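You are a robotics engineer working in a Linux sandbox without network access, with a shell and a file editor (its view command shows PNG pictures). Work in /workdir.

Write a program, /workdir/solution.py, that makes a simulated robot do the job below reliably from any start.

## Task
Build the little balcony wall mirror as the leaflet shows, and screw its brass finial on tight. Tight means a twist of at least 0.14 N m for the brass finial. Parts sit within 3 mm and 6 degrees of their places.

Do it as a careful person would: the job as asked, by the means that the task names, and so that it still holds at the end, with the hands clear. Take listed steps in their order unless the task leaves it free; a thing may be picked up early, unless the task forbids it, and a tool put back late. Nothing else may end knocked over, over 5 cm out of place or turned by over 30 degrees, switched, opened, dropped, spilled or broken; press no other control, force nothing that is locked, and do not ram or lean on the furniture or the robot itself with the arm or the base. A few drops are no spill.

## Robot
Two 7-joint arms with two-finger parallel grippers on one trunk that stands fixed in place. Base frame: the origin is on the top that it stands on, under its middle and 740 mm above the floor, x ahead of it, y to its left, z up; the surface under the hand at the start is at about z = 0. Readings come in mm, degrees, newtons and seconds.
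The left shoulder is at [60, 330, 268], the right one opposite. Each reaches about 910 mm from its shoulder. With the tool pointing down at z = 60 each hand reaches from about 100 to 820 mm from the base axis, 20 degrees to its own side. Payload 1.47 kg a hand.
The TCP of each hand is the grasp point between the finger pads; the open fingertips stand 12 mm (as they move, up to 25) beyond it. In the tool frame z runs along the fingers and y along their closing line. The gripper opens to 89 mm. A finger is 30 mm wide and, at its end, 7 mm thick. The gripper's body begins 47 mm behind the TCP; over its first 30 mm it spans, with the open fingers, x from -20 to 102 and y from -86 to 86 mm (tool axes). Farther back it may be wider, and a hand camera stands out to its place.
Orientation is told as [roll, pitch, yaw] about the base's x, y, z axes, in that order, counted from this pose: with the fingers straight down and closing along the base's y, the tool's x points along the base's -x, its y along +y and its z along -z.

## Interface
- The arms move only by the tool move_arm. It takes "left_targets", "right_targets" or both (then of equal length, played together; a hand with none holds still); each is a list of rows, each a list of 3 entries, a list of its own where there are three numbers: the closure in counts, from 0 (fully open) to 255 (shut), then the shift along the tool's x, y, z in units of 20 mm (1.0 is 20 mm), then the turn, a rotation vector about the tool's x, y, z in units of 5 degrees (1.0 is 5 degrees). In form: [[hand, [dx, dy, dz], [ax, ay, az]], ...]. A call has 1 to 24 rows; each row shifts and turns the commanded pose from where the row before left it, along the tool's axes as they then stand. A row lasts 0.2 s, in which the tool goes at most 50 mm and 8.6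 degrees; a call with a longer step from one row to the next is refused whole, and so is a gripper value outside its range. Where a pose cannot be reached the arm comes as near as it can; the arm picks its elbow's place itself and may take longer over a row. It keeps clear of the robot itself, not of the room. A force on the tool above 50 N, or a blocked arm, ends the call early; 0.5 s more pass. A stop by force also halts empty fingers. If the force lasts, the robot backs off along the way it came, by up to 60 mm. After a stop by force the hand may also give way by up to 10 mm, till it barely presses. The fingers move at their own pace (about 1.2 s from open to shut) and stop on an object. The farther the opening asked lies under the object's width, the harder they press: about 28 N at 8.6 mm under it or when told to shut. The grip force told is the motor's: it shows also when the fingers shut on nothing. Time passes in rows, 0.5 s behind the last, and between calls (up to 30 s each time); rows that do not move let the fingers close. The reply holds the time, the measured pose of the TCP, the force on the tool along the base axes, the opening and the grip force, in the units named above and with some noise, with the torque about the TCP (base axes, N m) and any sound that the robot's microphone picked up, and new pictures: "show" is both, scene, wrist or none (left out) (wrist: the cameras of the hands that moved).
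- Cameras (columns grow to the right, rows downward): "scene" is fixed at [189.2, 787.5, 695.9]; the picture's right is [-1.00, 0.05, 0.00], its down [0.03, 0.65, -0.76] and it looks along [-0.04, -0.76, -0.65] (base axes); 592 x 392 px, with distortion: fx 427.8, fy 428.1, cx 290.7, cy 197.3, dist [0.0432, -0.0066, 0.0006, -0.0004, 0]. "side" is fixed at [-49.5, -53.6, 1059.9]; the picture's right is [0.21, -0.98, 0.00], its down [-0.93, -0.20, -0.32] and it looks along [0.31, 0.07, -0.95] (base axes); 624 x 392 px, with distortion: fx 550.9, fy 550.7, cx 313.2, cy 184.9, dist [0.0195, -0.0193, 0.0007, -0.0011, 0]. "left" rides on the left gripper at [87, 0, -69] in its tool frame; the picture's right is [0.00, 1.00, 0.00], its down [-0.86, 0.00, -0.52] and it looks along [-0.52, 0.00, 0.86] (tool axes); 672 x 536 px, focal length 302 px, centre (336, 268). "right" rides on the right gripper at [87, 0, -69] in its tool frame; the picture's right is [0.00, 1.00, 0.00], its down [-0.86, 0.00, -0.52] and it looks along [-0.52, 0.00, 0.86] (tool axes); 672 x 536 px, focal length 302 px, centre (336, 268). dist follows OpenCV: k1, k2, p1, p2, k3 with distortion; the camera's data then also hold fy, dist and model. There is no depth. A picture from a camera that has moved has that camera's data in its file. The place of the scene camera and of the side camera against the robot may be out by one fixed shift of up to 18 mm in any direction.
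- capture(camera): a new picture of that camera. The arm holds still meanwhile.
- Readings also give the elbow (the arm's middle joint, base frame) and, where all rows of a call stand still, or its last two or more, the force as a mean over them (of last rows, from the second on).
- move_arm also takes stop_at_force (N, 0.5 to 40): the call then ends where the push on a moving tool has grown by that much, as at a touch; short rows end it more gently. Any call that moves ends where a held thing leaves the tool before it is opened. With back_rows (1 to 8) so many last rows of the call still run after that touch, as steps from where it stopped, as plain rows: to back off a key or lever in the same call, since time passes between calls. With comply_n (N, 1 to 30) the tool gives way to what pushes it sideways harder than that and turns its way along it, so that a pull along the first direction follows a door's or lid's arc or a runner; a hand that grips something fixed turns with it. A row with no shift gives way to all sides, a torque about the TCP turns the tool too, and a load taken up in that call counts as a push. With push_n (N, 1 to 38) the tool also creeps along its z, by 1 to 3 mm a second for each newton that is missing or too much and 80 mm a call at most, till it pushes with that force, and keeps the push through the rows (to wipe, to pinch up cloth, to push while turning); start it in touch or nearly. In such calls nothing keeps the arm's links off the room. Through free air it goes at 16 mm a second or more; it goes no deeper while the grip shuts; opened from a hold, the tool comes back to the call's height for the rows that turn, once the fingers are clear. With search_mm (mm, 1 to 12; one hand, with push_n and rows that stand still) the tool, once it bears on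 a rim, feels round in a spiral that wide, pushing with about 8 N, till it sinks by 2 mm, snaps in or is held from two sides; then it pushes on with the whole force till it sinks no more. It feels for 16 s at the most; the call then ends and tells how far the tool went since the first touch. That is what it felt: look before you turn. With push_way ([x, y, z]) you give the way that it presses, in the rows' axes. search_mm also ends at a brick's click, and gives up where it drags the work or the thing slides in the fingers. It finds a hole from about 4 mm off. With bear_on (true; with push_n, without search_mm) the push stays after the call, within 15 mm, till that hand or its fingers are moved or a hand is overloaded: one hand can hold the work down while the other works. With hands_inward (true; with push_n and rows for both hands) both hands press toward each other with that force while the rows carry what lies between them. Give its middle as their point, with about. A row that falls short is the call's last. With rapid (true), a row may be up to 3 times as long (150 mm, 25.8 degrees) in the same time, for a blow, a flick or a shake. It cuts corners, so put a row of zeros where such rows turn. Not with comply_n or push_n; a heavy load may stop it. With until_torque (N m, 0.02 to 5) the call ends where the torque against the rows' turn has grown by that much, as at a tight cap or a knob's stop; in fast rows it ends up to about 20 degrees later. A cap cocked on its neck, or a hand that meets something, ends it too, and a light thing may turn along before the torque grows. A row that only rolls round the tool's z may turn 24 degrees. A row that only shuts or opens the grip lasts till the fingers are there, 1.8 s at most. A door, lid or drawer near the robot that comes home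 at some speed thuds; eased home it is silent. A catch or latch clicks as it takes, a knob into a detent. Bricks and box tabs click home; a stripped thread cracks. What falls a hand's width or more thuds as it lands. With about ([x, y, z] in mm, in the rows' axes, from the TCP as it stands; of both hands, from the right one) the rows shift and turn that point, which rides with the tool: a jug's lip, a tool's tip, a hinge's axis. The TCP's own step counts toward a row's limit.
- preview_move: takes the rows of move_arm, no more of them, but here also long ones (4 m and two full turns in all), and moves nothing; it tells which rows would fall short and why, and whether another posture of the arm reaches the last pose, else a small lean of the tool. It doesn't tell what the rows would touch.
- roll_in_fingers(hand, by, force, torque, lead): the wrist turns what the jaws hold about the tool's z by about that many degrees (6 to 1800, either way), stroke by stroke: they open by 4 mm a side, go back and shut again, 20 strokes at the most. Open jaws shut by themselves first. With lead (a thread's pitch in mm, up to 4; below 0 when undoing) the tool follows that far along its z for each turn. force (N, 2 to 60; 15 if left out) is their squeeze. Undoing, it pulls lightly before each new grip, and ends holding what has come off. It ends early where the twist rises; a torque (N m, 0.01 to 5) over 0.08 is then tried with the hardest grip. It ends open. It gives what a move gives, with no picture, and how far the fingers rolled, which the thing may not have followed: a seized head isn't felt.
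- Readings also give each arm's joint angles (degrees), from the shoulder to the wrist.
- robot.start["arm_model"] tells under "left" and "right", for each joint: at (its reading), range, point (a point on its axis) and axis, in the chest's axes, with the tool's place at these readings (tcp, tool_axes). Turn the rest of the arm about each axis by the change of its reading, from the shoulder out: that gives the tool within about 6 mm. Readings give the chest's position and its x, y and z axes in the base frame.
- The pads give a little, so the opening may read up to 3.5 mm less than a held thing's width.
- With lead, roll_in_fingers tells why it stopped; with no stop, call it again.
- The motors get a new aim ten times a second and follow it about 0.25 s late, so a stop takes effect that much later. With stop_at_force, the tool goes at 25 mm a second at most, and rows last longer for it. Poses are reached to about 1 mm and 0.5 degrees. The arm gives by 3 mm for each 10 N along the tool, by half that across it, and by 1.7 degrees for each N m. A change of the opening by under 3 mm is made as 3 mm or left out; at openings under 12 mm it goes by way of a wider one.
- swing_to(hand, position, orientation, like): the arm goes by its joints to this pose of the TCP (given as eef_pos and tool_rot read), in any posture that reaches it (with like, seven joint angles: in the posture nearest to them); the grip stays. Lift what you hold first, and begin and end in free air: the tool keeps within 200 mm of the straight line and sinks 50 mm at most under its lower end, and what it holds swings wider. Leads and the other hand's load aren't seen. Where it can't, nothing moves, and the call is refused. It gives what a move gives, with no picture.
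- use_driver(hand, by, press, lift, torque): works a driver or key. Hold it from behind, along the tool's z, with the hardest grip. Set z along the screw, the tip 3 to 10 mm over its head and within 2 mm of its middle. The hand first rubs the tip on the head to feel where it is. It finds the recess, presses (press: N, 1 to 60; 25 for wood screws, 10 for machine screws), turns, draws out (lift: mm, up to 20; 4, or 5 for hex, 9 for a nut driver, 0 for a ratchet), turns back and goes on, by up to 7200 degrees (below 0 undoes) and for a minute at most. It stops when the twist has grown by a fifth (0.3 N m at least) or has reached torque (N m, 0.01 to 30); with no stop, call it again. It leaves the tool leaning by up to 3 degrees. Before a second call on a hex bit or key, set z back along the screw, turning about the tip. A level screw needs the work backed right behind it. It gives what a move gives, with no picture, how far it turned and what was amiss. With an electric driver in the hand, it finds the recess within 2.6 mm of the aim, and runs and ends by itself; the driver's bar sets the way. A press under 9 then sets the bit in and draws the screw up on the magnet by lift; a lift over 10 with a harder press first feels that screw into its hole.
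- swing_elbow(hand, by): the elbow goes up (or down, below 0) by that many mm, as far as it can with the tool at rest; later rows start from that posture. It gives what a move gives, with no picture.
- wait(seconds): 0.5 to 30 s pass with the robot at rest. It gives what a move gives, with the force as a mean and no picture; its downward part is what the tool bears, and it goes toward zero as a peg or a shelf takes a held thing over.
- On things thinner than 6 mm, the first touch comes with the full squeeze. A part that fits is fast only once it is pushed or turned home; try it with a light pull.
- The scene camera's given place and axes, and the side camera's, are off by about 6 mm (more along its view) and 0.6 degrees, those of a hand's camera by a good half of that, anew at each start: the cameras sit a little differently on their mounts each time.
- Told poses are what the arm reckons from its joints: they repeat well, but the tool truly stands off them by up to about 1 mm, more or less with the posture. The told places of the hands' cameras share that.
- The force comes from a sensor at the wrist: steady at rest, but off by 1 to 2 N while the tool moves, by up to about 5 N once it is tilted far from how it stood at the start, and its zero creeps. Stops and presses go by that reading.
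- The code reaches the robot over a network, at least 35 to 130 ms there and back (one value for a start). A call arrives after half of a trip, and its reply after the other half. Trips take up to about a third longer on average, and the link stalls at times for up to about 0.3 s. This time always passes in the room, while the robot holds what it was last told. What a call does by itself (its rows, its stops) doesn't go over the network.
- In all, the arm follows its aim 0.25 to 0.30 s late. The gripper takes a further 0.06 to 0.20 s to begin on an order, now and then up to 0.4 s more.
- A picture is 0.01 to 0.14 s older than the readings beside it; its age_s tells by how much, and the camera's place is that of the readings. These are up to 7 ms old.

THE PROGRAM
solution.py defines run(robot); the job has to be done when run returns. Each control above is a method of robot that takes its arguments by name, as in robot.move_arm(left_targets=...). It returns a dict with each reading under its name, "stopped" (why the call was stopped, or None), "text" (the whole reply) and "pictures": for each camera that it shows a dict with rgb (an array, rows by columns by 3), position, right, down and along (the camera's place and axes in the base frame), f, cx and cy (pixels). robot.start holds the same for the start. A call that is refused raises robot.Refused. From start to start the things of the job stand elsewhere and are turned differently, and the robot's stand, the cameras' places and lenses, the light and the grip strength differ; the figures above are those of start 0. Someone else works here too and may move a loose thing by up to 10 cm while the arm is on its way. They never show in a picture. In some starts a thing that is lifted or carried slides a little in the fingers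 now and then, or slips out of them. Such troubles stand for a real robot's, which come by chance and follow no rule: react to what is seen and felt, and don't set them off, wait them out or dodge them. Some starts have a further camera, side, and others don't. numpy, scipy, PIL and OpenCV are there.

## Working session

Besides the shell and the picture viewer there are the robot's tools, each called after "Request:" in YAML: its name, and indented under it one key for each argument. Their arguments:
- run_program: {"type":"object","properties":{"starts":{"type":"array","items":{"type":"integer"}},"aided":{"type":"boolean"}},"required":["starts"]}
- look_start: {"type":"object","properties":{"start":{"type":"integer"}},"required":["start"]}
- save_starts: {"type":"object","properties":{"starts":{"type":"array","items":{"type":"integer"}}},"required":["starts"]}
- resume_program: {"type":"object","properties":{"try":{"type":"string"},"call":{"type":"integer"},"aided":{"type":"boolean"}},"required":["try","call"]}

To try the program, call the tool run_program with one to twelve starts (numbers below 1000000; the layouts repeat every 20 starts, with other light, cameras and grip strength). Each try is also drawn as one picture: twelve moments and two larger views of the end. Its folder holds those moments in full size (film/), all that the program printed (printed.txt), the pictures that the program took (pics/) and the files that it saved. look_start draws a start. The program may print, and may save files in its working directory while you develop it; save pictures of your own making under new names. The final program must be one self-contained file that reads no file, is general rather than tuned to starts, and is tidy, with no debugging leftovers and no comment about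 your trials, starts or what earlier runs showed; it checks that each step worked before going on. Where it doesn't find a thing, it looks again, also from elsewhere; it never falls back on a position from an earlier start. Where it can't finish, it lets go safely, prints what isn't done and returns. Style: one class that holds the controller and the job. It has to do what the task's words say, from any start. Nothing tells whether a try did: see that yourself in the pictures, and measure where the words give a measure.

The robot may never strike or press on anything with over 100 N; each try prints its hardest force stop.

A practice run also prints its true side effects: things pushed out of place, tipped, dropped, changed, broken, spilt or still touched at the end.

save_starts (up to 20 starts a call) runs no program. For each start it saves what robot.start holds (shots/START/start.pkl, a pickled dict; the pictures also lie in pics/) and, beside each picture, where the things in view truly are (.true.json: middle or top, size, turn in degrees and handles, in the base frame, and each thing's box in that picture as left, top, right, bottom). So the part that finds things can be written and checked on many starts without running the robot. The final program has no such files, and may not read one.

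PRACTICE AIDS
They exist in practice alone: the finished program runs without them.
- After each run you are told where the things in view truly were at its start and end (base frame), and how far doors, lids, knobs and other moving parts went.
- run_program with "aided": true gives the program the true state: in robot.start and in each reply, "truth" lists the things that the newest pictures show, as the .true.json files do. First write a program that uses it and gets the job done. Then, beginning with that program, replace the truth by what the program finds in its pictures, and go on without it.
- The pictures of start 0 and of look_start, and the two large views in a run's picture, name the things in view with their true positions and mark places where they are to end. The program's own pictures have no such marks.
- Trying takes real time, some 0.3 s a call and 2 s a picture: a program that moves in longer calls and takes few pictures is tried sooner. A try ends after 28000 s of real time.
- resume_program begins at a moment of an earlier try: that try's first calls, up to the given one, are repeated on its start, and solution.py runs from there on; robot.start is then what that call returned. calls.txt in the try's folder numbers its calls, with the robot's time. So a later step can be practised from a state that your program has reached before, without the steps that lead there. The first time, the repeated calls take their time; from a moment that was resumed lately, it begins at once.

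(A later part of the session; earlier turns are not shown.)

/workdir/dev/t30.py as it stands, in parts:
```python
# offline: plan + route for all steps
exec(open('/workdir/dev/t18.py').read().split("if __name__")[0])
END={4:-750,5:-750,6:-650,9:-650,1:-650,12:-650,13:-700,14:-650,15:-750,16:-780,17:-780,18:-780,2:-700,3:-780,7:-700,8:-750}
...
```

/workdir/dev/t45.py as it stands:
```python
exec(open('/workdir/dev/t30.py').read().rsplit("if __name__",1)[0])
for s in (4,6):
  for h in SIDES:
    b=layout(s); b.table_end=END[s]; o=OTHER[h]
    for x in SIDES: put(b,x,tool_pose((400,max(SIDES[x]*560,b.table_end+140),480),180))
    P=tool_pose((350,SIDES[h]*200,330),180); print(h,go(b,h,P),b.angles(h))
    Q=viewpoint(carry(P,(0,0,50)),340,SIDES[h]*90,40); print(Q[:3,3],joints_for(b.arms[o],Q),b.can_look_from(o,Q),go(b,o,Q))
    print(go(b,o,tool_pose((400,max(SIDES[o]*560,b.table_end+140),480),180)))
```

```bash
cd /workdir && cat src/50_look.py src/60_handle.py
```

```text
    # ------------------------------------------------------------ looking

    def snap(self, hand):
        picture = self.call("capture", camera=hand)["pictures"][hand]
        if self.mounts[hand] is None:
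            camera = pose_of(picture["position"], [picture[name] for name in ("right", "down", "along")])
            self.mounts[hand] = inverse(self.tool(hand)) @ camera
        if len(self.casts[hand]) < 7:
            self.casts[hand].append(colour_gains(picture["rgb"]))
        image = np.float32(picture["rgb"] * np.median(self.casts[hand], axis=0))
        return Record(image=cv2.GaussianBlur(image, (0, 0), 0.6), camera=self.tool(hand) @ self.mounts[hand],
                      focal=picture["f"], centre=np.array([picture["cx"], picture["cy"]]),
                      hand=hand, tool=self.tool(hand), gap=self.gap(hand))

    def shape_of(self, kind):
        """The sill is looked for together with what is built on it."""
        riders = [(part.pose, SHAPES[part.kind]) for part in self.things if part.carrier == kind]
        return with_riders(SHAPES[kind], riders)

    def blockers(self, view, without=()):
        """What may hide a thing in the picture."""
        things = [thing for thing in self.things if thing.trust > TRUSTED and thing.kind not in TRAYS
                  and not any(thing is other or thing.carrier == other.kind for other in without)]
        return [(view.tool, gripper_solids(view.gap)[0])] + self.solids_of(things)

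    def floor_at(self, point):
        trays = [thing for thing in self.things if thing.kind in TRAYS]
        inside = any(distance(carry(inverse(tray.pose), [(*point[:2], 2)]), SHAPES[tray.kind].solids[0])[0] < 0
                     for tray in trays)
        return 5.0 if inside else 0.0

    def settled(self, kind, pose):
        """The nearest pose in which the thing rests on the table or on a tray."""
        pose, posture = max(itertools.product([pose @ turn for turn in likenesses(kind)], POSTURES[kind]),
                            key=lambda pair: round(pair[0][2, :3] @ pair[1][2, :3], 5))
        rest = frame(yaw=bearing((pose @ inverse(posture))[:3, 0])) @ posture
        middle = carry(pose, SHAPES[kind].middle)
        floor = self.floor_at(middle) if kind in GRASPS else 0.0
        return shifted(rest, np.r_[(middle - carry(rest, SHAPES[kind].middle))[:2], floor])

    def refit(self, view, kind, pose, blockers):
        guess = self.settled(kind, pose)
        middle = frame(carry(guess, SHAPES[kind].middle))
        return fit(view, self.shape_of(kind), guess, middle, (4, 4, 1, 0.3, 0.3, 4), blockers)

    def track(self, view, thing):
        """Fits a resting thing where it was last seen. Tells whether the picture shows it there."""
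        model, blockers = SHAPES[thing.kind], self.blockers(view, [thing])
        result = self.refit(view, thing.kind, thing.pose, blockers)
        close = detail(view, thing.kind, thing.pose) > CLOSE.get(thing.kind, 0) and result.seen > 0.6
        if result.seen < (0.15 if thing.kind == "sill" else 0.5) or not (close or result.match > thing.trust - 0.2):
            return False
        if thing.kind in ("short railing", "canopy") and result.match > TRUSTED:
            middle = frame(carry(result.pose, model.middle))
            rival = self.refit(view, thing.kind, middle @ frame(yaw=180) @ inverse(middle) @ result.pose, blockers)
            thing.lead += (result.match - rival.match) * (detail(view, thing.kind, thing.pose) / 40) ** 2
            if thing.lead < 0:
                result, thing.lead = rival, -thing.lead
        unmoved = thing.trust > TRUSTED and result.match > GLIMPSED and norm(result.change[:3]) < 2
        if thing.kind in self.upset and unmoved:
            result.match = max(result.match, TRUSTED + 0.01)
        thing.trust = result.match if close else max(thing.trust, result.match)
        if result.match > TRUSTED:
            thing.pose, thing.close = result.pose, close
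        return result.match > TRUSTED

    def spot(self, view, family):
        """All things of this family that the picture seems to show."""
        earlier = sum(FAMILIES[:FAMILIES.index(family)], ())
        known = [thing for thing in self.things if thing.trust > TRUSTED and thing.kind not in TRAYS
                 and (thing.carrier in SIDES or (thing.carrier or thing.kind) in earlier)]
        masks = [(view.tool, gripper_solids(view.gap)[0])] + self.solids_of(known)
        covered = silhouette(view, masks + (self.robot_parts(view.hand) if "pillar" in earlier else []))
        blockers, found = self.blockers(view, sum(map(self.loose, family), [])), []
        for kind in family:
            postures = POSTURES[kind] if kind in self.upset else POSTURES[kind][:1]
            for sighting in sightings(view, kind, self.shape_of(kind), postures, covered, blockers):
                result = self.refit(view, kind, sighting.pose, blockers)
                enough = 0.75 if kind in TRAYS else max(TRUSTED, FOUND - sighting.score)
                if result.seen > enough and result.match > enough and detail(view, kind, result.pose) > 14:
                    found.append(Record(kind=kind, pose=result.pose, carrier=None, trust=result.match, lead=0.0,
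                                        close=detail(view, kind, result.pose) > CLOSE.get(kind, 0)))
        return found

    def ambiguous(self, kind):
        """A thing that has been upset may lie in several ways, and two short railings look like a long one."""
        return kind in self.upset or kind in RAILINGS

    def merit(self, thing, rivals):
        """How well the recent pictures bear the thing out. A railing is judged by its ends."""
        model, total = SHAPES[thing.kind], thing.trust
        for view in self.memory if self.ambiguous(thing.kind) and thing.trust > TRUSTED else ():
            result = fit(view, model, thing.pose, frame(carry(thing.pose, model.middle)), (1, 1, 0.5, 0.3, 0.3, 2),
                         self.blockers(view, rivals), (3, 2, 2))
            proof = np.sum(result.ends - 0.6) * (result.match > TRUSTED) if thing.kind in RAILINGS else result.match
            total += proof * result.seen * min(1, detail(view, thing.kind, thing.pose) / 40) ** 2
        return total

    def review(self, view, families=FAMILIES):
        """Brings the loose things up to date with the picture, and adds those that are missing."""
        self.memory = [view] + [other for other in self.memory if max(apart(view.camera, other.camera)) > 10][:6]
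        for family in families:
            loose = sum(map(self.loose, family), [])
            wanted = {kind: 1 + (kind in PAIRS) - sum(thing.kind == kind for thing in self.things if thing.carrier)
                      for kind in family}
            doubts = [self.track(view, thing) and thing.close and self.ambiguous(thing.kind) for thing in loose]
            if len(loose) < sum(wanted.values()) or any(doubts) or any(thing.trust < SURE for thing in loose):
                candidates = distinct(loose + self.spot(view, family))
                for thing in candidates:
                    thing.merit = self.merit(thing, loose)
                rest = [thing for thing in self.things if thing.kind not in family or thing.carrier]
                self.things = rest + list(best_company(candidates, wanted))

    def can_look_from(self, hand, pose):
        angles = None if self.barred(hand, pose) else joints_for(self.arms[hand], pose)
        return angles is not None and self.arm_room(hand, angles) > 15 and self.free(hand, [pose], 25, 15)

    def look_from(self, hand, pose, families=FAMILIES):
        self.park(OTHER[hand])
        self.travel(hand, pose)
        view = self.snap(hand)
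        self.review(view, families)
        return view

    def inspect(self, hand, thing, reach=250):
        """Looks at the thing from near by, with whichever hand can. Yields a picture from each side in turn."""
        for turn, lean, side in itertools.product((0, 45, -45, 90, -90, 180), (-25, 0, 25), (hand, OTHER[hand])):
            middle = carry(self.place_of(thing), SHAPES[thing.kind].middle)
            pose = viewpoint(middle, reach, 180 + turn, lean)
            view = Record(camera=pose @ self.mounts[side])
            others = self.solids_of(other for other in self.things
                                    if other is not thing and not other.carrier == thing.carrier == "sill")
            if (not self.load(side) and self.can_look_from(side, pose)
                    and in_sight(view, middle[None] + 10 * UP, others + self.robot_parts(side), 3.0)[0]):
                self.park(OTHER[side])
                if self.reaches(side, pose):
                    yield self.look_from(side, pose)

    def locate(self, hand, kind):
        """The surest loose thing of this kind; while there is none, both hands go round their lookouts."""
        for side, number in [(side, n) for side in (hand, OTHER[hand]) for n in range(len(LOOKOUTS))] + [(None, 0)]:
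            trusted = [thing for thing in self.loose(kind) if thing.trust > TRUSTED]
            if trusted:
                return max(trusted, key=lambda thing: thing.trust)
            if number == 3:
                self.upset.add(kind)
            if side and not self.barred(side, lookout(side, number)):
                self.look_from(side, lookout(side, number))
        raise RuntimeError(f"the {kind} is nowhere to be seen")

    def survey(self, hand):
        """Finds how the hand's camera truly sits, from pictures of the sill taken all round, and what they show."""
        model, centre = self.shape_of("sill"), frame((0, 0, 50))
        views = [self.look_from(hand, lookout(hand, number), FAMILIES[:2])
                 for number in ((0, 1, 2) if hand == "right" else (1,))]
        if hand == "right":
            self.table_end = min(map(table_end, views))
        self.locate(hand, "leaflet")
        self.locate(hand, "sill")
        way = bearing(self.sill.pose[:3, 3] - self.arms[hand].points[0])
        shots = []
        for turn, reach, lean in ((50, 330, 20), (115, 370, 0), (180, 310, 25), (245, 370, 0), (310, 330, 20)):
            pose = viewpoint(carry(self.sill.pose, centre[:3, 3]), reach, way - SIDES[hand] * turn, lean)
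            if not self.can_look_from(hand, pose):
                continue
            view = self.look_from(hand, pose, FAMILIES[:2])
            views.append(view)
            result = fit(view, model, self.sill.pose, self.sill.pose @ centre, (8, 8, 8, 2, 2, 4),
                         self.blockers(view, [self.sill]), (10, 6, 4, 3, 2, 2))
            if result.match > TRUSTED and result.seen > 0.5:
                shots.append((view.camera, inverse(view.camera) @ result.pose @ centre))
        rest = self.settled("sill", self.sill.pose) @ centre

        def misses(changes):
            back = inverse(rest @ twist(changes[6:]))
            errors = [untwist(back @ camera @ twist(changes[:6]) @ seen) / (0.5, 0.5, 1, 0.3, 0.3, 0.15)
                      for camera, seen in shots]
            return np.concatenate(errors + [changes / (3, 3, 3, 0.4, 0.4, 0.4, 99, 99, 0.3, 0.05, 0.05, 99)])

        answer = least_squares(misses, np.zeros(12))
        if len(shots) < 3 or np.abs(answer.fun).max() > 5:
            raise RuntimeError(f"the {hand} camera's pictures of the sill disagree")
        self.mounts[hand] = self.mounts[hand] @ twist(answer.x[:6])
        self.sill.pose = rest @ twist(answer.x[6:]) @ inverse(centre)
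        for view in views:
            view.camera = view.camera @ twist(answer.x[:6])
            self.review(view)

    # ------------------------------------------------------------ choosing where to take hold

    def awkwardness(self, hand, tool, gaps, obstacles, least):
        """The cost of coming straight down to this pose; infinite where the least room or the reach is lacking."""
        arm, room = self.arms[hand], 10.0
        for gap, rise in [(gap, 0) for gap in gaps] + [(max(gaps), rise) for rise in (8, 18, 35, 70, 130)]:
            points, margins = hand_cloud(gap)
            room = clearance(carry(tool, points) + UP * rise, margins, obstacles, room)
            if room < least:
                return np.inf
        angles = descent(arm, tool, 110)
        if angles is None or self.barred(hand, tool) or self.arm_room(hand, angles) < 5:
            return np.inf
        cramp = max(0, 30 - np.abs(arm.limits.T - angles).min())
        stretch = max(0, norm((carry(tool, (0, 0, -300)) - arm.points[0])[:2]) - 500)
        return 20 / (max(room, 0) + 1) - 1.8 + cramp / 12 + stretch / 60

    def preview(self, hand, poses):
        rows = [self.row(hand, a, b) for a, b in zip([self.tool(hand)] + poses, poses)]
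        return self.call("preview_move", **{hand + "_targets": rows})["text"]

    def reaches(self, hand, tool, straight=False):
        """Asks the robot whether the hand gets there, in any posture or straight from where it is."""
        text = self.preview(hand, [tool])
        return "every row is in reach" in text or (not straight and "another posture of the arm reaches" in text)

    def first_in_reach(self, hand, options):
        """The first option that the robot itself says it can reach, and also the pose on the way there."""
        for option in options:
            self.park(OTHER[hand])
            poses = option.tool, option.via
            if not self.barred(hand, option.tool) and all(self.reaches(hand, pose) for pose in poses):
                return option
            self.out_of_reach[hand].append((option.tool, 4))
        return None

    def ranked(self, hand, options, gaps, obstacles, least, slack=1.5):
        """Yields those of the options, each with a tool pose and a cost, that have room, the cheapest first."""
        def rated(option):
            option.cost += self.awkwardness(hand, option.tool, gaps, obstacles, least)
            return [option] if option.cost < np.inf else []

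        return cheapest_first(options, rated, slack)

    def screwing_arc(self, hand, tool, centre):
        """How far the hand has room to turn on about the upright through the centre."""
        points, margins = hand_cloud(FINIAL_GRIP.width + 20)
        obstacles = self.berth(hand) + self.stand() + self.room(25)
        most = int(min(STROKE, roll_left(self.arms[hand], tool) - 20))
        return next((angle - 20 for angle in range(0, most + 1, 20) if clearance(
            carry(spun(tool, centre, angle), points), margins, obstacles, 21) < 20), most)

    def seatings(self, hand, step, thing, hold, width, least=1.5):
        """Yields the ways to bring a part that lies so in the hand to its seat; best is to face the sill's front."""
        seat, options, (points, margins) = self.sill.pose @ step.seat, [], hand_cloud(width)
        above = carry(shifted(seat, UP * (step.entry + 70)), SHAPES[step.kind].points)
        for turn in likenesses(step.kind) if clearance(above, LOAD_BERTH, self.berth(hand)) > least + 3 else ():
            tool = seat @ turn @ inverse(hold)
            facing = np.cos(np.radians(heading_of(tool) - bearing(self.sill.pose[:3, 1])))
            blind = step.kind in PAIRS + RAILINGS and facing < -0.5
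            tipped = tool @ wedge(step.kind, hold)[0]
            arc = self.screwing_arc(hand, tool, seat[:3, 3]) if step.kind == "finial" else STROKE
            if arc >= 60 and clearance(carry(tipped, points), margins, self.berth(hand) + self.stand(), 5) > least:
                options.append(Record(tool=tool, via=tipped, seat=step.seat @ turn, arc=arc,
                                      cost=1 - facing + 3 * blind + (STROKE - arc) / 20))
        return self.ranked(hand, options, (width, width + 10), self.obstacles(hand, thing), least)

    def free_spots(self, hand, thing):
        """The places on the table or in a tray that are most open and easiest to reach, each with a cost."""
        spots = np.array([(x, y, self.floor_at((x, y))) for x in range(160, 561, 20)
                          for y in range(self.table_end + 220, 561, 20)])
        floors = [SHAPES[kind].solids[0] for kind in TRAYS]
        boxes = [(inverse(pose), box) for pose, solids in self.scenery(thing) + self.stand() for box in solids
                 if not any(box is floor for floor in floors)]
        low, high = (np.min([distance(carry(back, spots + UP * z), box) for back, box in boxes], axis=0).clip(0, 140)
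                     for z in (6, 110))
        stretch = np.abs(norm((spots - self.arms[hand].points[0])[:, :2], axis=1) - 350)
        haul = norm(spots - self.place_of(thing)[:3, 3], axis=1) + np.abs(spots[:, 1])
        costs = (280 - low - high) / 40 + stretch / 50 + haul / 300 + 99 * ((low < 50) | (high < 75))
        chosen = []
        for i in np.argsort(costs):
            if len(chosen) < 6 and costs[i] < 99 and all(norm(spots[i] - spot) > 70 for _, spot in chosen):
                chosen.append((costs[i], spots[i]))
        return chosen

    def landings(self, hand, thing, spots, dearest, hold, width):
        """Yields the ways to put down a part that lies so in the hand: upright, else lying, else to topple."""
        model, options = SHAPES[thing.kind], []
        upright = np.degrees(np.arctan2(hold[0, 2], -hold[2, 2]))
        for lean in {np.clip(upright, -STEEPEST, STEEPEST), upright - np.copysign(90, upright), 0.0}:
            tool = tool_pose((0, 0, 0), 0, lean)
            tilt, foot = tilt_of(tool @ hold), carry(tool @ hold, model.points)[:, 2].min()
            lowest = min((carry(tool, points)[:, 2] - margins).min()
                         for points, margins in map(hand_cloud, (width, width + 10)))
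            fall = max(0, foot - lowest + 0.6)
            tool = shifted(tool, np.r_[-carry(tool @ hold, model.middle)[:2], fall - foot])
            price = 10 * fall + (tilt / 15 if tilt < STANDS[thing.kind] else LYING if abs(tilt - 90) < 3 else TOPPLING)
            if abs(lean) <= STEEPEST and price < dearest:
                options += [Record(tool=frame(spot, yaw=heading) @ tool, via=frame(spot + UP * 80, yaw=heading) @ tool,
                                   cost=cost + price) for cost, spot in spots for heading in range(0, 360, 30)]
        return self.ranked(hand, options, (width, width + 10), self.obstacles(hand, thing), 0.5, np.inf)

    def plans(self, hand, step, thing, dearest=None):
        """Yields the ways to take the thing and seat it, or else to put it down at less than the dearest price."""
        obstacles, own = self.obstacles(hand, thing), self.solids_of([thing])
        sequel = (functools.partial(self.seatings, hand, step, thing) if dearest is None else
                  functools.partial(self.landings, hand, thing, self.free_spots(hand, thing), dearest))

        def worked_out(choice):
            gap = choice.width + 16
            tools = [thing.pose @ turn @ choice.tool for turn in likenesses(thing.kind)]
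            options = [Record(tool=tool, cost=choice.cost + tilt_of(tool @ FINGERS_DOWN) / 30)
                       for tool in tools if abs(tool[2, 1]) < 0.1 and tool[2, 2] < -0.4]
            if not options or clearance(carry(options[0].tool, hand_cloud(gap)[0]), 0.0, own) < 3:
                return []
            options = best_of(self.ranked(hand, options, (choice.width, gap), obstacles, 0.7), 6)
            sequels = best_of(sequel(inverse(choice.tool), choice.width), 3) if options else []
            return [Record(hand=hand, tool=option.tool, via=shifted(option.tool, UP * 110), grasp=choice,
                           sequels=sequels, cost=option.cost + sequels[0].cost) for option in options if sequels]

        return cheapest_first((GRASPS if dearest is None else SPARE_GRASPS)[thing.kind], worked_out, 4.0)

    def leads_on(self, hand, step, pose):
        """Whether a part put down in this pose can be taken again to be seated, or from lying to be stood up."""
        thing = Record(kind=step.kind, pose=self.settled(step.kind, pose), carrier=None)
        prices = (None,) if tilt_of(thing.pose) < 45 else (None, LYING)
        return any(next(self.plans(side, step, thing, price), None) for side in (hand, OTHER[hand]) for price in prices)

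    def plan_grasp(self, hand, step, thing, dearest):
        return next((plan for plan in self.plans(hand, step, thing, dearest)
                     if self.first_in_reach(hand, plan.sequels) and self.first_in_reach(hand, [plan])), None)

    def choose(self, step, thing):
        """The plan for taking the thing, and whether its grasp serves to seat it. The nearer hand is asked first."""
        for dearest, good in ((None, 8), (TOPPLING, 16)):
            plans = []
            for hand in sorted(SIDES, key=lambda hand: -SIDES[hand] * thing.pose[1, 3]):
                if not any(plan.cost < good for plan in plans):
                    plans += filter(None, [self.plan_grasp(hand, step, thing, dearest)])
            if plans:
                return best_of(plans)[0], dearest is None
        self.out_of_reach = {hand: [] for hand in SIDES}
        raise RuntimeError(f"there is no way to take the {step.kind}")
```

```bash
cd /workdir && cat src/65_pick.py src/70_place.py src/80_job.py
```

```text
    # ------------------------------------------------------------ picking up

    def find_again(self, hand, kind, plan):
        """Looks once more; gives the thing and the tool's pose for it, or None if the plan no longer holds."""
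        view = self.snap(hand)
        self.review(view)
        for thing in self.loose(kind):
            shown = self.track(view, thing)
            tool = min((thing.pose @ turn @ plan.grasp.tool for turn in likenesses(kind)),
                       key=lambda tool: sum(apart(tool, plan.tool)))
            if max(apart(tool, plan.tool)) > 10:
                continue
            gaps = (plan.grasp.width, plan.grasp.width + 16)
            if not shown:
                thing.trust = 0.0
            elif self.awkwardness(hand, tool, gaps, self.obstacles(hand, thing), 0.0) == np.inf:
                return None
            elif self.reaches(hand, tool, True):
                return thing, tool
            self.out_of_reach[hand].append((plan.tool, 8))
        return None

    def pick(self, hand, kind, plan, tries):
        """Comes down in stages, looking at each, and lifts the thing if it is where planned."""
        self.park(OTHER[hand])
        self.set_gap(hand, plan.grasp.width + 16)
        self.travel(hand, plan.tool, UP * 110)
        found = self.find_again(hand, kind, plan)
        if found:
            thing, plan.tool = found
            top = carry(thing.pose, SHAPES[kind].points)[:, 2].max()
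            lowest = carry(plan.tool, hand_cloud(plan.grasp.width + 16)[0])[:, 2].min()
            self.move(hand, shifted(plan.tool, UP * (top - lowest + 12)))
            found = self.find_again(hand, kind, plan)
        if found:
            found[0].tries = tries
            self.grip(hand, *found, plan.grasp.width)

    def grip(self, hand, thing, tool, width):
        self.move(hand, shifted(tool, UP * (self.tool(hand)[2, 3] - tool[2, 3] - 4)))
        self.move(hand, tool, 4.0, stop_at_force=6)
        self.set_gap(hand, 0)
        if not width - 4 < self.gap(hand) < width + 2:
            self.set_gap(hand, width + 16)
            raise RuntimeError(f"the fingers missed the {thing.kind}")
        thing.carrier, thing.hand, thing.width, thing.doubtful = hand, hand, width, False
        thing.pose = thing.taken = inverse(self.tool(hand)) @ thing.pose
        self.move(hand, shifted(tool, UP * 15), 4.0)
        self.move(hand, shifted(tool, UP * 60))
        self.check_hold(self.snap(hand))

    def fit_hold(self, view, thing, spread, slides=(0,), swings=(0,), **options):
        """The best fit of a held part, from where it would be after each slide and swing between the pads."""
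        tool, gap = self.tool(thing.hand), self.gap(thing.hand)
        pads = frame((0, 0, fingertip(gap) - 8))
        blockers = [(tool, gripper_solids(gap + 7)[0])] + self.blockers(view, [thing])[1:]
        guesses = (tool @ pads @ frame((0, 0, slide), pitch=swing) @ inverse(pads) @ thing.taken
                   for slide in slides for swing in swings)
        return max((fit(view, SHAPES[thing.kind], guess, tool @ pads, spread, blockers, **options)
                    for guess in guesses), key=lambda result: result.hits)

    def check_hold(self, view):
        """Finds how the part lies between the fingers: as it was taken, unless it has plainly slid or swung."""
        thing, loose = self.load(view.hand), (0.8, 0.7, 4, 0.4, 5, 0.4)
        if view.gap < thing.width - 4:
            raise RuntimeError(f"the {thing.kind} has slipped out")
        kept, slid = self.fit_hold(view, thing, (0.4, 0.7, 0.3, 0.4, 0.5, 0.4)), self.fit_hold(view, thing, loose)
        if kept.seen < 0.4:
            return
        if max(kept.match, slid.match) < 0.4 and thing.kind not in RAILINGS:
            slid = self.fit_hold(view, thing, loose, (0, 8), SWINGS)
        if max(kept.match, slid.match) < (0.4 if thing.kind in RAILINGS else GLIMPSED):
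            thing.tries = 0
            raise RuntimeError(f"the {thing.kind} lies in the fingers in no known way")
        if slid.match > kept.match + 0.1 and slid.hits > kept.hits:
            kept, thing.taken = slid, inverse(view.tool) @ slid.pose
        thing.pose = inverse(view.tool) @ kept.pose

    def show_hold(self, hand):
        """A hand sees its railing only edge on, so it holds it up for the other hand to see how it hangs."""
        thing, other = self.load(hand), OTHER[hand]
        self.travel(hand, tool_pose((350, SIDES[hand] * 200, 330), 180))
        self.travel(other, viewpoint(carry(self.tool(hand), (0, 0, 50)), 340, SIDES[hand] * 90, 40))
        result = self.fit_hold(self.snap(other), thing, (10, 0.7, 10, 0.4, 8, 0.4), (0, 12, 24), SWINGS,
                               reaches=(12, 8, 5, 3, 2, 2))
        if result.match > TRUSTED:
            thing.pose = thing.taken = inverse(self.tool(hand)) @ result.pose
        self.park(other)

    def fetch(self, step):
        """Takes the step's part and tells in which hand. With one hold it gets two tries at its seat, or none."""
        for _ in range(10):
            for hand in filter(self.load, SIDES):
                self.load(hand).tries -= 1
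                if self.load(hand).tries >= 0:
                    return hand
                self.set_aside(hand)
            thing = self.locate(step.hand, step.kind)
            if step.kind in self.upset and not thing.close:
                next(self.inspect(step.hand, thing), None)
                thing = self.locate(step.hand, step.kind)
            plan, direct = self.choose(step, thing)
            self.pick(plan.hand, step.kind, plan, 2 if direct else 0)
        raise RuntimeError(f"the {step.kind} is not where it seems to be")

    # ------------------------------------------------------------ putting down

    def press_down(self, hand, goal, force=4):
        """Sinks gently to the goal. Tells how far above it the hand has stopped."""
        self.play(hand, self.rows(hand, goal, 1.5, 1.0), stop_at_force=force)
        return self.tool(hand)[2, 3] - goal[2, 3]

    def feel_in(self, hand, goal, slack):
        """Sinks to within the slack of the goal if it can, and tells how far above it the hand has ended.

        Wherever the part meets a rim it is lifted and tried beside, as long as it lies in the fingers as it did.
        """
        thing, hold = self.load(hand), self.load(hand).pose
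        first = best = short = self.press_down(hand, goal)
        middle, hops = goal, iter(HOPS)
        for count in range(len(HOPS)):
            if short < slack:
                break
            if count % 12 == 5:
                self.check_hold(self.snap(hand))
                if max(apart(hold, thing.pose)) > 2:
                    break
            if short < best - 0.6:
                best, middle, hops = short, goal, iter(HOPS)
            goal = shifted(middle, carry(frame(yaw=heading_of(middle)), next(hops)))
            self.move(hand, shifted(self.tool(hand), 2 * UP))
            self.move(hand, shifted(goal, (best + 2) * UP))
            short = self.press_down(hand, goal, 4 if best > first - 3 else 8)
        return short

    def withdraw(self, hand, width):
        self.set_gap(hand, width + 10)
        self.move(hand, shifted(self.tool(hand), UP * 25), 8.0)
        self.move(hand, shifted(self.tool(hand), UP * 60))

    def set_aside(self, hand):
        """Puts the held part down on a free spot, if it can on one from which the work can go on."""
        thing, step = self.load(hand), STEPS[self.steps_done]
        with contextlib.suppress(RuntimeError):
            if thing.kind in RAILINGS and thing.doubtful:
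                self.show_hold(hand)
            else:
                self.check_hold(self.snap(hand))
        options = self.landings(hand, thing, self.free_spots(hand, thing), np.inf, thing.pose, thing.width)
        likely = best_of(options, 24)
        useful = (option for option in likely if self.leads_on(hand, step, option.tool @ thing.pose))
        plan = self.first_in_reach(hand, itertools.chain(useful, likely, options))
        if plan is None:
            thing.tries = 1
            raise RuntimeError(f"there is no room to put the {thing.kind} down")
        self.travel(hand, plan.tool, UP * 80)
        if (not self.play(hand, self.rows(hand, shifted(plan.tool, UP * 15), 25), stop_at_force=6)
                or self.press_down(hand, shifted(plan.tool, -5 * UP)) > 15):
            if not thing.doubtful:
                raise self.dead_end(hand, f"meets something where it would put the {thing.kind} down")
            self.upset.add(thing.kind)
        thing.carrier, thing.pose = None, self.settled(thing.kind, self.place_of(thing))
        self.withdraw(hand, thing.width)
        self.review(self.snap(hand))

    def line_up(self, hand, step):
        """Brings the part over its seat. Gives the plan, whose seat is turned as the part is."""
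        thing = self.load(hand)
        for attempt in range(5):
            self.locate(hand, "sill")
            plan = self.first_in_reach(hand, self.seatings(hand, step, thing, thing.pose, thing.width, -1.5))
            if plan is None:
                raise RuntimeError(f"the {hand} hand finds no way to the seat of the {step.kind}")
            offsets = [carry(frame(yaw=heading_of(plan.tool)), (ahead, 0, step.entry + 70)) for ahead in (80, 40, 0)]
            self.travel(hand, plan.tool, next(
                (offset for offset in offsets if step.kind == "canopy"
                 and self.free(hand, [shifted(plan.tool, offset)], 20, 15)), offsets[-1]))
            for rise in (8, 5):
                view = self.snap(hand)
                self.check_hold(view)
                blockers = self.blockers(view, [self.sill])
                in_view = visible_contour(view, self.shape_of("sill"), self.sill.pose, blockers)[1]
                if not self.track(view, self.sill) and (in_view > 0.3 or (attempt, rise) == (0, 8)):
                    self.sill.trust = 0.0
                    self.review(view, [("sill",)])
                    break
                goal = self.sill.pose @ plan.seat @ inverse(thing.pose)
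                if max(apart(goal, plan.tool)) > 10:
                    break
                if not self.reaches(hand, goal @ wedge(step.kind, thing.pose)[0], True):
                    raise self.dead_end(hand, f"cannot come down to the seat of the {step.kind}")
                self.move(hand, shifted(goal, UP * (step.entry + rise)), 5.0, stop_at_force=6)
            else:
                return plan
        raise RuntimeError("the sill is not where it seems to be")

    def wedge_in(self, hand, step, goal):
        """Dips a railing's corner into the slot, slides it to the slot's end and levels it. Gives the new goal."""
        hold, back = self.load(hand).pose, WEDGES[step.kind][1]
        tilt, end = wedge(step.kind, hold)
        along = end * (goal @ hold)[:3, 0]
        dipped = shifted(goal @ tilt, 3.5 * UP - back * along)
        self.move(hand, shifted(dipped, UP * (step.entry + 1.5)))
        for slide in (back + 0.6, 1.2, 1.2, 1.2) if self.feel_in(hand, dipped, 1.5) < 1.5 else ():
            self.play(hand, self.rows(hand, shifted(self.tool(hand), slide * along), 1.5), stop_at_force=2.5)
            dipped = self.tool(hand)
            goal = shifted(goal, (1, 1, 0) * (dipped @ inverse(tilt) - goal)[:3, 3])
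            if self.press_down(hand, shifted(goal, 2.5 * UP), 6) < 1.0 and not self.readings["stopped"]:
                return goal
            self.move(hand, dipped)
        raise RuntimeError(f"the {step.kind} does not go into its slot")

    def insert(self, hand, step):
        """Lowers the held part into its seat and lets go of it once it is seen to be there."""
        seat, thing = self.line_up(hand, step).seat, self.load(hand)
        goal = self.sill.pose @ seat @ inverse(thing.pose)
        if step.kind in WEDGES:
            goal = self.wedge_in(hand, step, goal)
        if self.feel_in(hand, shifted(goal, -5 * UP), 7.5) < 0.7:
            raise RuntimeError(f"the {step.kind} meets no seat")
        self.check_hold(self.snap(hand))
        miss = untwist(inverse(self.sill.pose @ seat) @ self.place_of(thing))
        if abs(miss[2]) > 3 or norm(miss[3:5]) > 4:
            raise RuntimeError(f"the {step.kind} does not go into its seat")
        thing.carrier, thing.pose = "sill", seat
        self.withdraw(hand, thing.width)

    def shows_seated(self, view, thing):
        self.track(view, self.sill)
        seat = self.place_of(thing)
        middle = frame(carry(seat, SHAPES[thing.kind].middle))
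        result = fit(view, SHAPES[thing.kind], seat, middle, (1, 1, 2, 1, 1, 1), self.blockers(view, [thing]))
        return result.seen > 0.4 and result.match > 0.4 and norm(result.change[:3]) < 3 and norm(result.change[3:6]) < 5

    def check_seat(self, hand, thing):
        """Makes sure of the part from where the hand is, or else from other sides."""
        views = itertools.chain([self.snap(hand)], itertools.islice(self.inspect(hand, thing), 3))
        if not any(self.shows_seated(view, thing) for view in views):
            self.lose(thing)
            raise RuntimeError(f"the {thing.kind} is not in its seat")

    # ------------------------------------------------------------ the finial

    def start_thread(self, hand, step):
        """Feels the height of the stud's top with the finial's rim, sets its hole on the stud and turns it on."""
        plan, finial = self.line_up(hand, step), self.load(hand)
        goal = self.sill.pose @ plan.seat @ inverse(finial.pose)
        beside = goal @ frame((0, 4, 0))
        self.move(hand, shifted(beside, UP * (step.entry + 4)))
        rim = self.press_down(hand, beside)
        if abs(rim - step.entry) > 3:
            raise RuntimeError("the finial does not meet the stud")
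        for pose in (beside, goal):
            self.move(hand, shifted(pose, UP * (rim + 2)))
        sunk = rim - self.feel_in(hand, goal, rim - 1.5)
        if sunk < 1.5:
            raise RuntimeError("the finial does not go onto the stud")
        arc = self.arc_in_reach(hand, finial, plan.arc)
        aside = (inverse(self.sill.pose) @ self.place_of(finial))[:2, 3]
        finial.carrier, finial.pose = "sill", shifted(step.seat, (*aside, step.entry - sunk))
        finial.twist, finial.beyond, finial.tries = 0.0, 0, 2
        self.stroke(hand, step, finial, arc)

    def arc_in_reach(self, hand, finial, most):
        """How far the robot says that the hand can turn on about the finial, with some to spare."""
        poses = [spun(self.tool(hand), self.place_of(finial)[:3, 3], angle) for angle in range(20, most + 21, 20)]
        while len(poses) > 2:
            if "every row is in reach" in self.preview(hand, poses):
                return 20 * len(poses) - 20
            poses.pop()
        raise self.dead_end(hand, "has no room to turn the finial")

    def spin(self, hand, pivot, angle, shift=np.zeros(3), **options):
        """Turns the tool clockwise about the upright through the pivot, which is a point in its own frame."""
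        count, tool = int(abs(angle) / 8) + 2, self.tool(hand)
        row = self.row(hand, tool, shifted(spun(tool, carry(tool, pivot), angle / count), shift / count))
        if not self.play(hand, [row] * count, **options):
            raise self.dead_end(hand, "is stopped as it turns")

    def stroke(self, hand, step, finial, arc):
        """Turns the finial on, then lets go and turns back. It ends early where the fingers slide down to the dome.

        So that the mirror stays where it is, the hand presses it onto the table and gives way to it sideways.
        """
        pivot, heading = carry(inverse(self.tool(hand)), self.place_of(finial)[:3, 3]), heading_of(self.tool(hand))
        lowest = (self.sill.pose @ step.seat @ FINIAL_GRIP.tool)[2, 3] - 3.3
        zero, torque, turned = self.readings[hand + "_torque"][2], 0.0, 0
        try:
            self.set_gap(hand, 0)
            if abs(self.gap(hand) - FINIAL_GRIP.width) > 3:
                raise RuntimeError("the fingers missed the finial")
            while turned < arc - 10 and self.tool(hand)[2, 3] > lowest and not is_tight(finial):
                angle, before = 3 if max(torque, finial.twist / 2) > 0.05 else 15, torque
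                give = np.multiply(self.readings[hand + "_force"], (0.08, 0.08, 0))
                self.spin(hand, pivot, angle, give, push_n=6 + 15 * finial.twist)
                torque, turned = self.readings[hand + "_torque"][2] - zero, turned + angle
                finial.beyond += angle * (finial.twist >= TIGHT)
                finial.twist = max(finial.twist, (before + torque) / 2)
        finally:
            finial.pose[2, 3] = max(step.seat[2, 3], finial.pose[2, 3] - PITCH * turned / 360)
            self.play(hand, self.rows(hand, shifted(self.tool(hand), 3 * UP), 25))
            self.set_gap(hand, FINIAL_GRIP.width + 20)
            self.spin(hand, pivot, 45 - (heading - heading_of(self.tool(hand)) + 45) % 360)

    def follow(self, hand, finial):
        """Finds the finial on its stud in front of the open fingers, and from that how the mirror has shifted."""
        view, pose = self.snap(hand), self.place_of(finial)
        result = fit(view, SHAPES["finial"], pose, pose, (3, 3, 0.5, 0.3, 0.3, 1), self.blockers(view, [finial]))
        finial.tries = 2 if result.match > 0.4 else finial.tries - 1
        if finial.tries < 0:
            self.lose(finial)
        if finial.tries < 2:
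            self.sill.trust = 0.0
            raise RuntimeError("the finial is not where it seems to be")
        self.sill.pose = shifted(self.sill.pose, (result.pose - pose)[:3, 3] * (1, 1, 0))

    def fasten(self, hand, step, finial):
        """Takes hold of the finial on its stud again and again, till it is tight."""
        self.locate(hand, "sill")
        hold = inverse(FINIAL_GRIP.tool)
        plan = self.first_in_reach(hand, self.seatings(hand, step, finial, hold, FINIAL_GRIP.width))
        if plan is None:
            raise RuntimeError(f"the {hand} hand finds no way to the finial")
        if max(apart(self.tool(hand), plan.tool)) > 20:
            self.set_gap(hand, FINIAL_GRIP.width + 20)
            self.travel(hand, plan.tool, UP * 50)
        for _ in range(4000 // plan.arc):
            self.follow(hand, finial)
            tool = self.sill.pose @ frame(finial.pose[:3, 3] - step.seat[:3, 3]) @ plan.seat @ FINIAL_GRIP.tool
            self.move(hand, tool, 5.0, stop_at_force=15)
            self.stroke(hand, step, finial, self.arc_in_reach(hand, finial, plan.arc))
            if is_tight(finial):
                return self.withdraw(hand, FINIAL_GRIP.width + 10)
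        raise RuntimeError("the finial does not get tight")

    # ------------------------------------------------------------ the whole job

    def add(self, step):
        """Does one of the leaflet's steps, or after a setback what remains of it."""
        built = [thing for thing in self.things if thing.carrier == "sill"]
        if len(built) > self.steps_done:
            thing = min(built, key=lambda thing: apart(thing.pose, step.seat)[0])
        else:
            thing = self.load(self.fetch(step))
            (self.start_thread if step.kind == "finial" else self.insert)(thing.hand, step)
        if step.kind == "finial" and not is_tight(thing):
            self.fasten(thing.hand, step, thing)
        self.check_seat(thing.hand, thing)
        self.steps_done += 1

    def lose(self, thing):
        """Forgets where the thing is, and that it was upright."""
        self.things = [other for other in self.things if other is not thing]
        self.upset.add(thing.kind)

    def recover(self):
        """After a setback the hands rise clear; what they should not hold they let go first."""
        for hand in SIDES:
            with contextlib.suppress(RuntimeError, self.robot.Refused):
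                if not self.load(hand) and self.closures[hand] == 255:
                    self.set_gap(hand, self.gap(hand) + 12)
                rise = min(80, 300 - self.tool(hand)[2, 3])
                if rise > 0:
                    self.play(hand, self.rows(hand, shifted(self.tool(hand), UP * rise), 5), stop_at_force=10)
            if self.load(hand):
                self.load(hand).doubtful = True
                if self.gap(hand) < self.load(hand).width - 4:
                    self.lose(self.load(hand))

    def persist(self, action, *arguments, tries=8):
        """Tries the action till it works, and tells whether it did."""
        for _ in range(tries):
            try:
                action(*arguments)
                return True
            except (RuntimeError, self.robot.Refused) as setback:
                print(f"Setback: {setback}.")
                self.recover()
        return False

    def build(self):
        if all(self.persist(self.survey, hand, tries=3) for hand in ("right", "left")):
            all(self.persist(self.add, step) for step in STEPS)
        for hand in SIDES:
            if self.load(hand):
                self.persist(self.set_aside, hand, tries=3)
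            self.persist(self.park, hand, tries=3)
        if self.steps_done < len(STEPS):
            print("Not done:", ", ".join(step.kind for step in STEPS[self.steps_done:]))
        else:
            print("The mirror is built and its finial is tight.")
```

```bash
cd /workdir && sed -i 's/\.split("if __name__")\[0\]/.rsplit("if __name__",1)[0]/' dev/t45.py && cat dev/t30.py && timeout 500 python3 dev/t45.py
```

```text
# offline: plan + route for all steps
exec(open('/workdir/dev/t18.py').read().split("if __name__")[0])
END={4:-750,5:-750,6:-650,9:-650,1:-650,12:-650,13:-700,14:-650,15:-750,16:-780,17:-780,18:-780,2:-700,3:-780,7:-700,8:-750}
def put(b,h,P,j=None):
    j=joints_for(b.arms[h],P) if j is None else j
    b.readings[h+'_eef_pos']=P[:3,3]; b.readings[h+'_tool_rot']=Rotation.from_matrix((P@FINGERS_DOWN)[:3,:3]).as_euler('xyz',degrees=True); b.readings[h+'_joint angles']=j
def go(b,h,G):
    t0=time.time()
    try: z,f,l=b.route(h,G,0)
    except RuntimeError:
        print('   NOWAY',h,b.tool(h)[:3,3],b.angles(h),G[:3,3],round(heading_of(G)),joints_for(b.arms[h],G))
        put(b,h,G); return 'NOWAY'
    a=f.pose[0,3]-b.tool(h)[0,3]; put(b,h,G,joints_for(b.arms[h],G,l.joints))
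    return ('(%d+%.0f+%.0f)'%(z,a,l.pose[0,3]-G[0,3]) if a>1 or l.pose[0,3]-G[0,3]>1 or z>330 else '')+('!%.0fs'%(time.time()-t0) if time.time()-t0>5 else '')
def walk(b,first=0):
    out=[]; T0=time.time(); notes=[]
    def park(h):
        P=tool_pose((400,max(SIDES[h]*560,b.table_end+140),480),180)
        if apart(b.tool(h),P)[0]>10: r=go(b,h,P); 'NOWAY' in r and notes.append('parkNOWAY')
    b.park=park
    for i,st in enumerate(STEPS):
        th=b.loose(st.kind)[0]; o=''
        for rep in range(4 if i>=first else 0):
            try: p,direct=b.choose(st,th); h=p.hand
            except RuntimeError as e: o+='FAIL'; break
            park(OTHER[h]); b.readings[h+'_finger_gap']=p.grasp.width+16
            o+='%s%s%.0f'%(h[0],'' if direct else '*',p.cost)+go(b,h,shifted(p.tool,UP*110))
            hold=inverse(p.grasp.tool); th.carrier=h; old=th.pose; th.pose=hold; b.readings[h+'_finger_gap']=p.grasp.width; put(b,h,shifted(p.tool,UP*75),joints_for(b.arms[h],shifted(p.tool,UP*75),b.angles(h)))
            if direct: L=next(b.seatings(h,st,th,hold,p.grasp.width,-1.5)); o+='a%d'%L.arc if i==7 else ''
            else:
                Ls=best_of(b.landings(h,th,b.free_spots(h,th),np.inf,hold,p.grasp.width),24)
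                k=next((k for k,L in enumerate(Ls) if b.leads_on(h,st,L.tool@hold)),None); L=Ls[k or 0]; o+='[%s %s t%.0f]'%(k,(L.tool@hold)[:3,3].round().astype(int).tolist(),tilt_of(L.tool@hold))
            o+='>'+go(b,h,shifted(L.tool,UP*(st.entry+70 if direct else 80)))+' '
            if direct: break
            th.carrier=None; th.pose=b.settled(th.kind,L.tool@hold)
        out.append(o); th.carrier='sill'; th.pose=st.seat
    return '|'.join(out)+' %s %.0fs'%(notes or '',time.time()-T0)
if __name__=='__main__':
  for s in map(int,sys.argv[1].split(',')):
    b=layout(s); b.table_end=END.get(s,-700)
    print(s,walk(b,int(sys.argv[2]) if len(sys.argv)>2 else 0),flush=True)
left  [ 24. -31.   0. 129.   0.  82.  24.]
   NOWAY right [ 400. -560.  480.] [-34.  -6.   0.  81.   0. 105. -34.] [350. 322. 496.] 90 None
[350. 322. 496.] None False NOWAY
   NOWAY right [350. 322. 496.] nan [ 400. -560.  480.] -180 [-34.  -6.   0.  81.   0. 105. -34.]
NOWAY
right  [ 24. -31.   0. 129.   0.  82.  24.]
   NOWAY left [400. 560. 480.] [-34.  -6.  -0.  81.   0. 105. -34.] [ 350. -322.  496.] -90 None
[ 350. -322.  496.] None False NOWAY
   NOWAY left [ 350. -322.  496.] nan [400. 560. 480.] -180 [-34.  -6.  -0.  81.   0. 105. -34.]
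NOWAY
left  [ 24. -31.   0. 129.  -0.  82.  24.]
   NOWAY right [ 400. -510.  480.] [-28. -11.   0.  86.  -0. 105. -28.] [350. 322. 496.] 90 None
[350. 322. 496.] None False NOWAY
   NOWAY right [350. 322. 496.] nan [ 400. -510.  480.] -180 [-28. -11.   0.  86.  -0. 105. -28.]
NOWAY
right  [ 24. -31.   0. 129.  -0.  82.  24.]
   NOWAY left [400. 560. 480.] [-34.  -6.   0.  81.  -0. 105. -34.] [ 350. -322.  496.] -90 None
[ 350. -322.  496.] None False NOWAY
   NOWAY left [ 350. -322.  496.] nan [400. 560. 480.] -180 [-34.  -6.   0.  81.  -0. 105. -34.]
NOWAY
```

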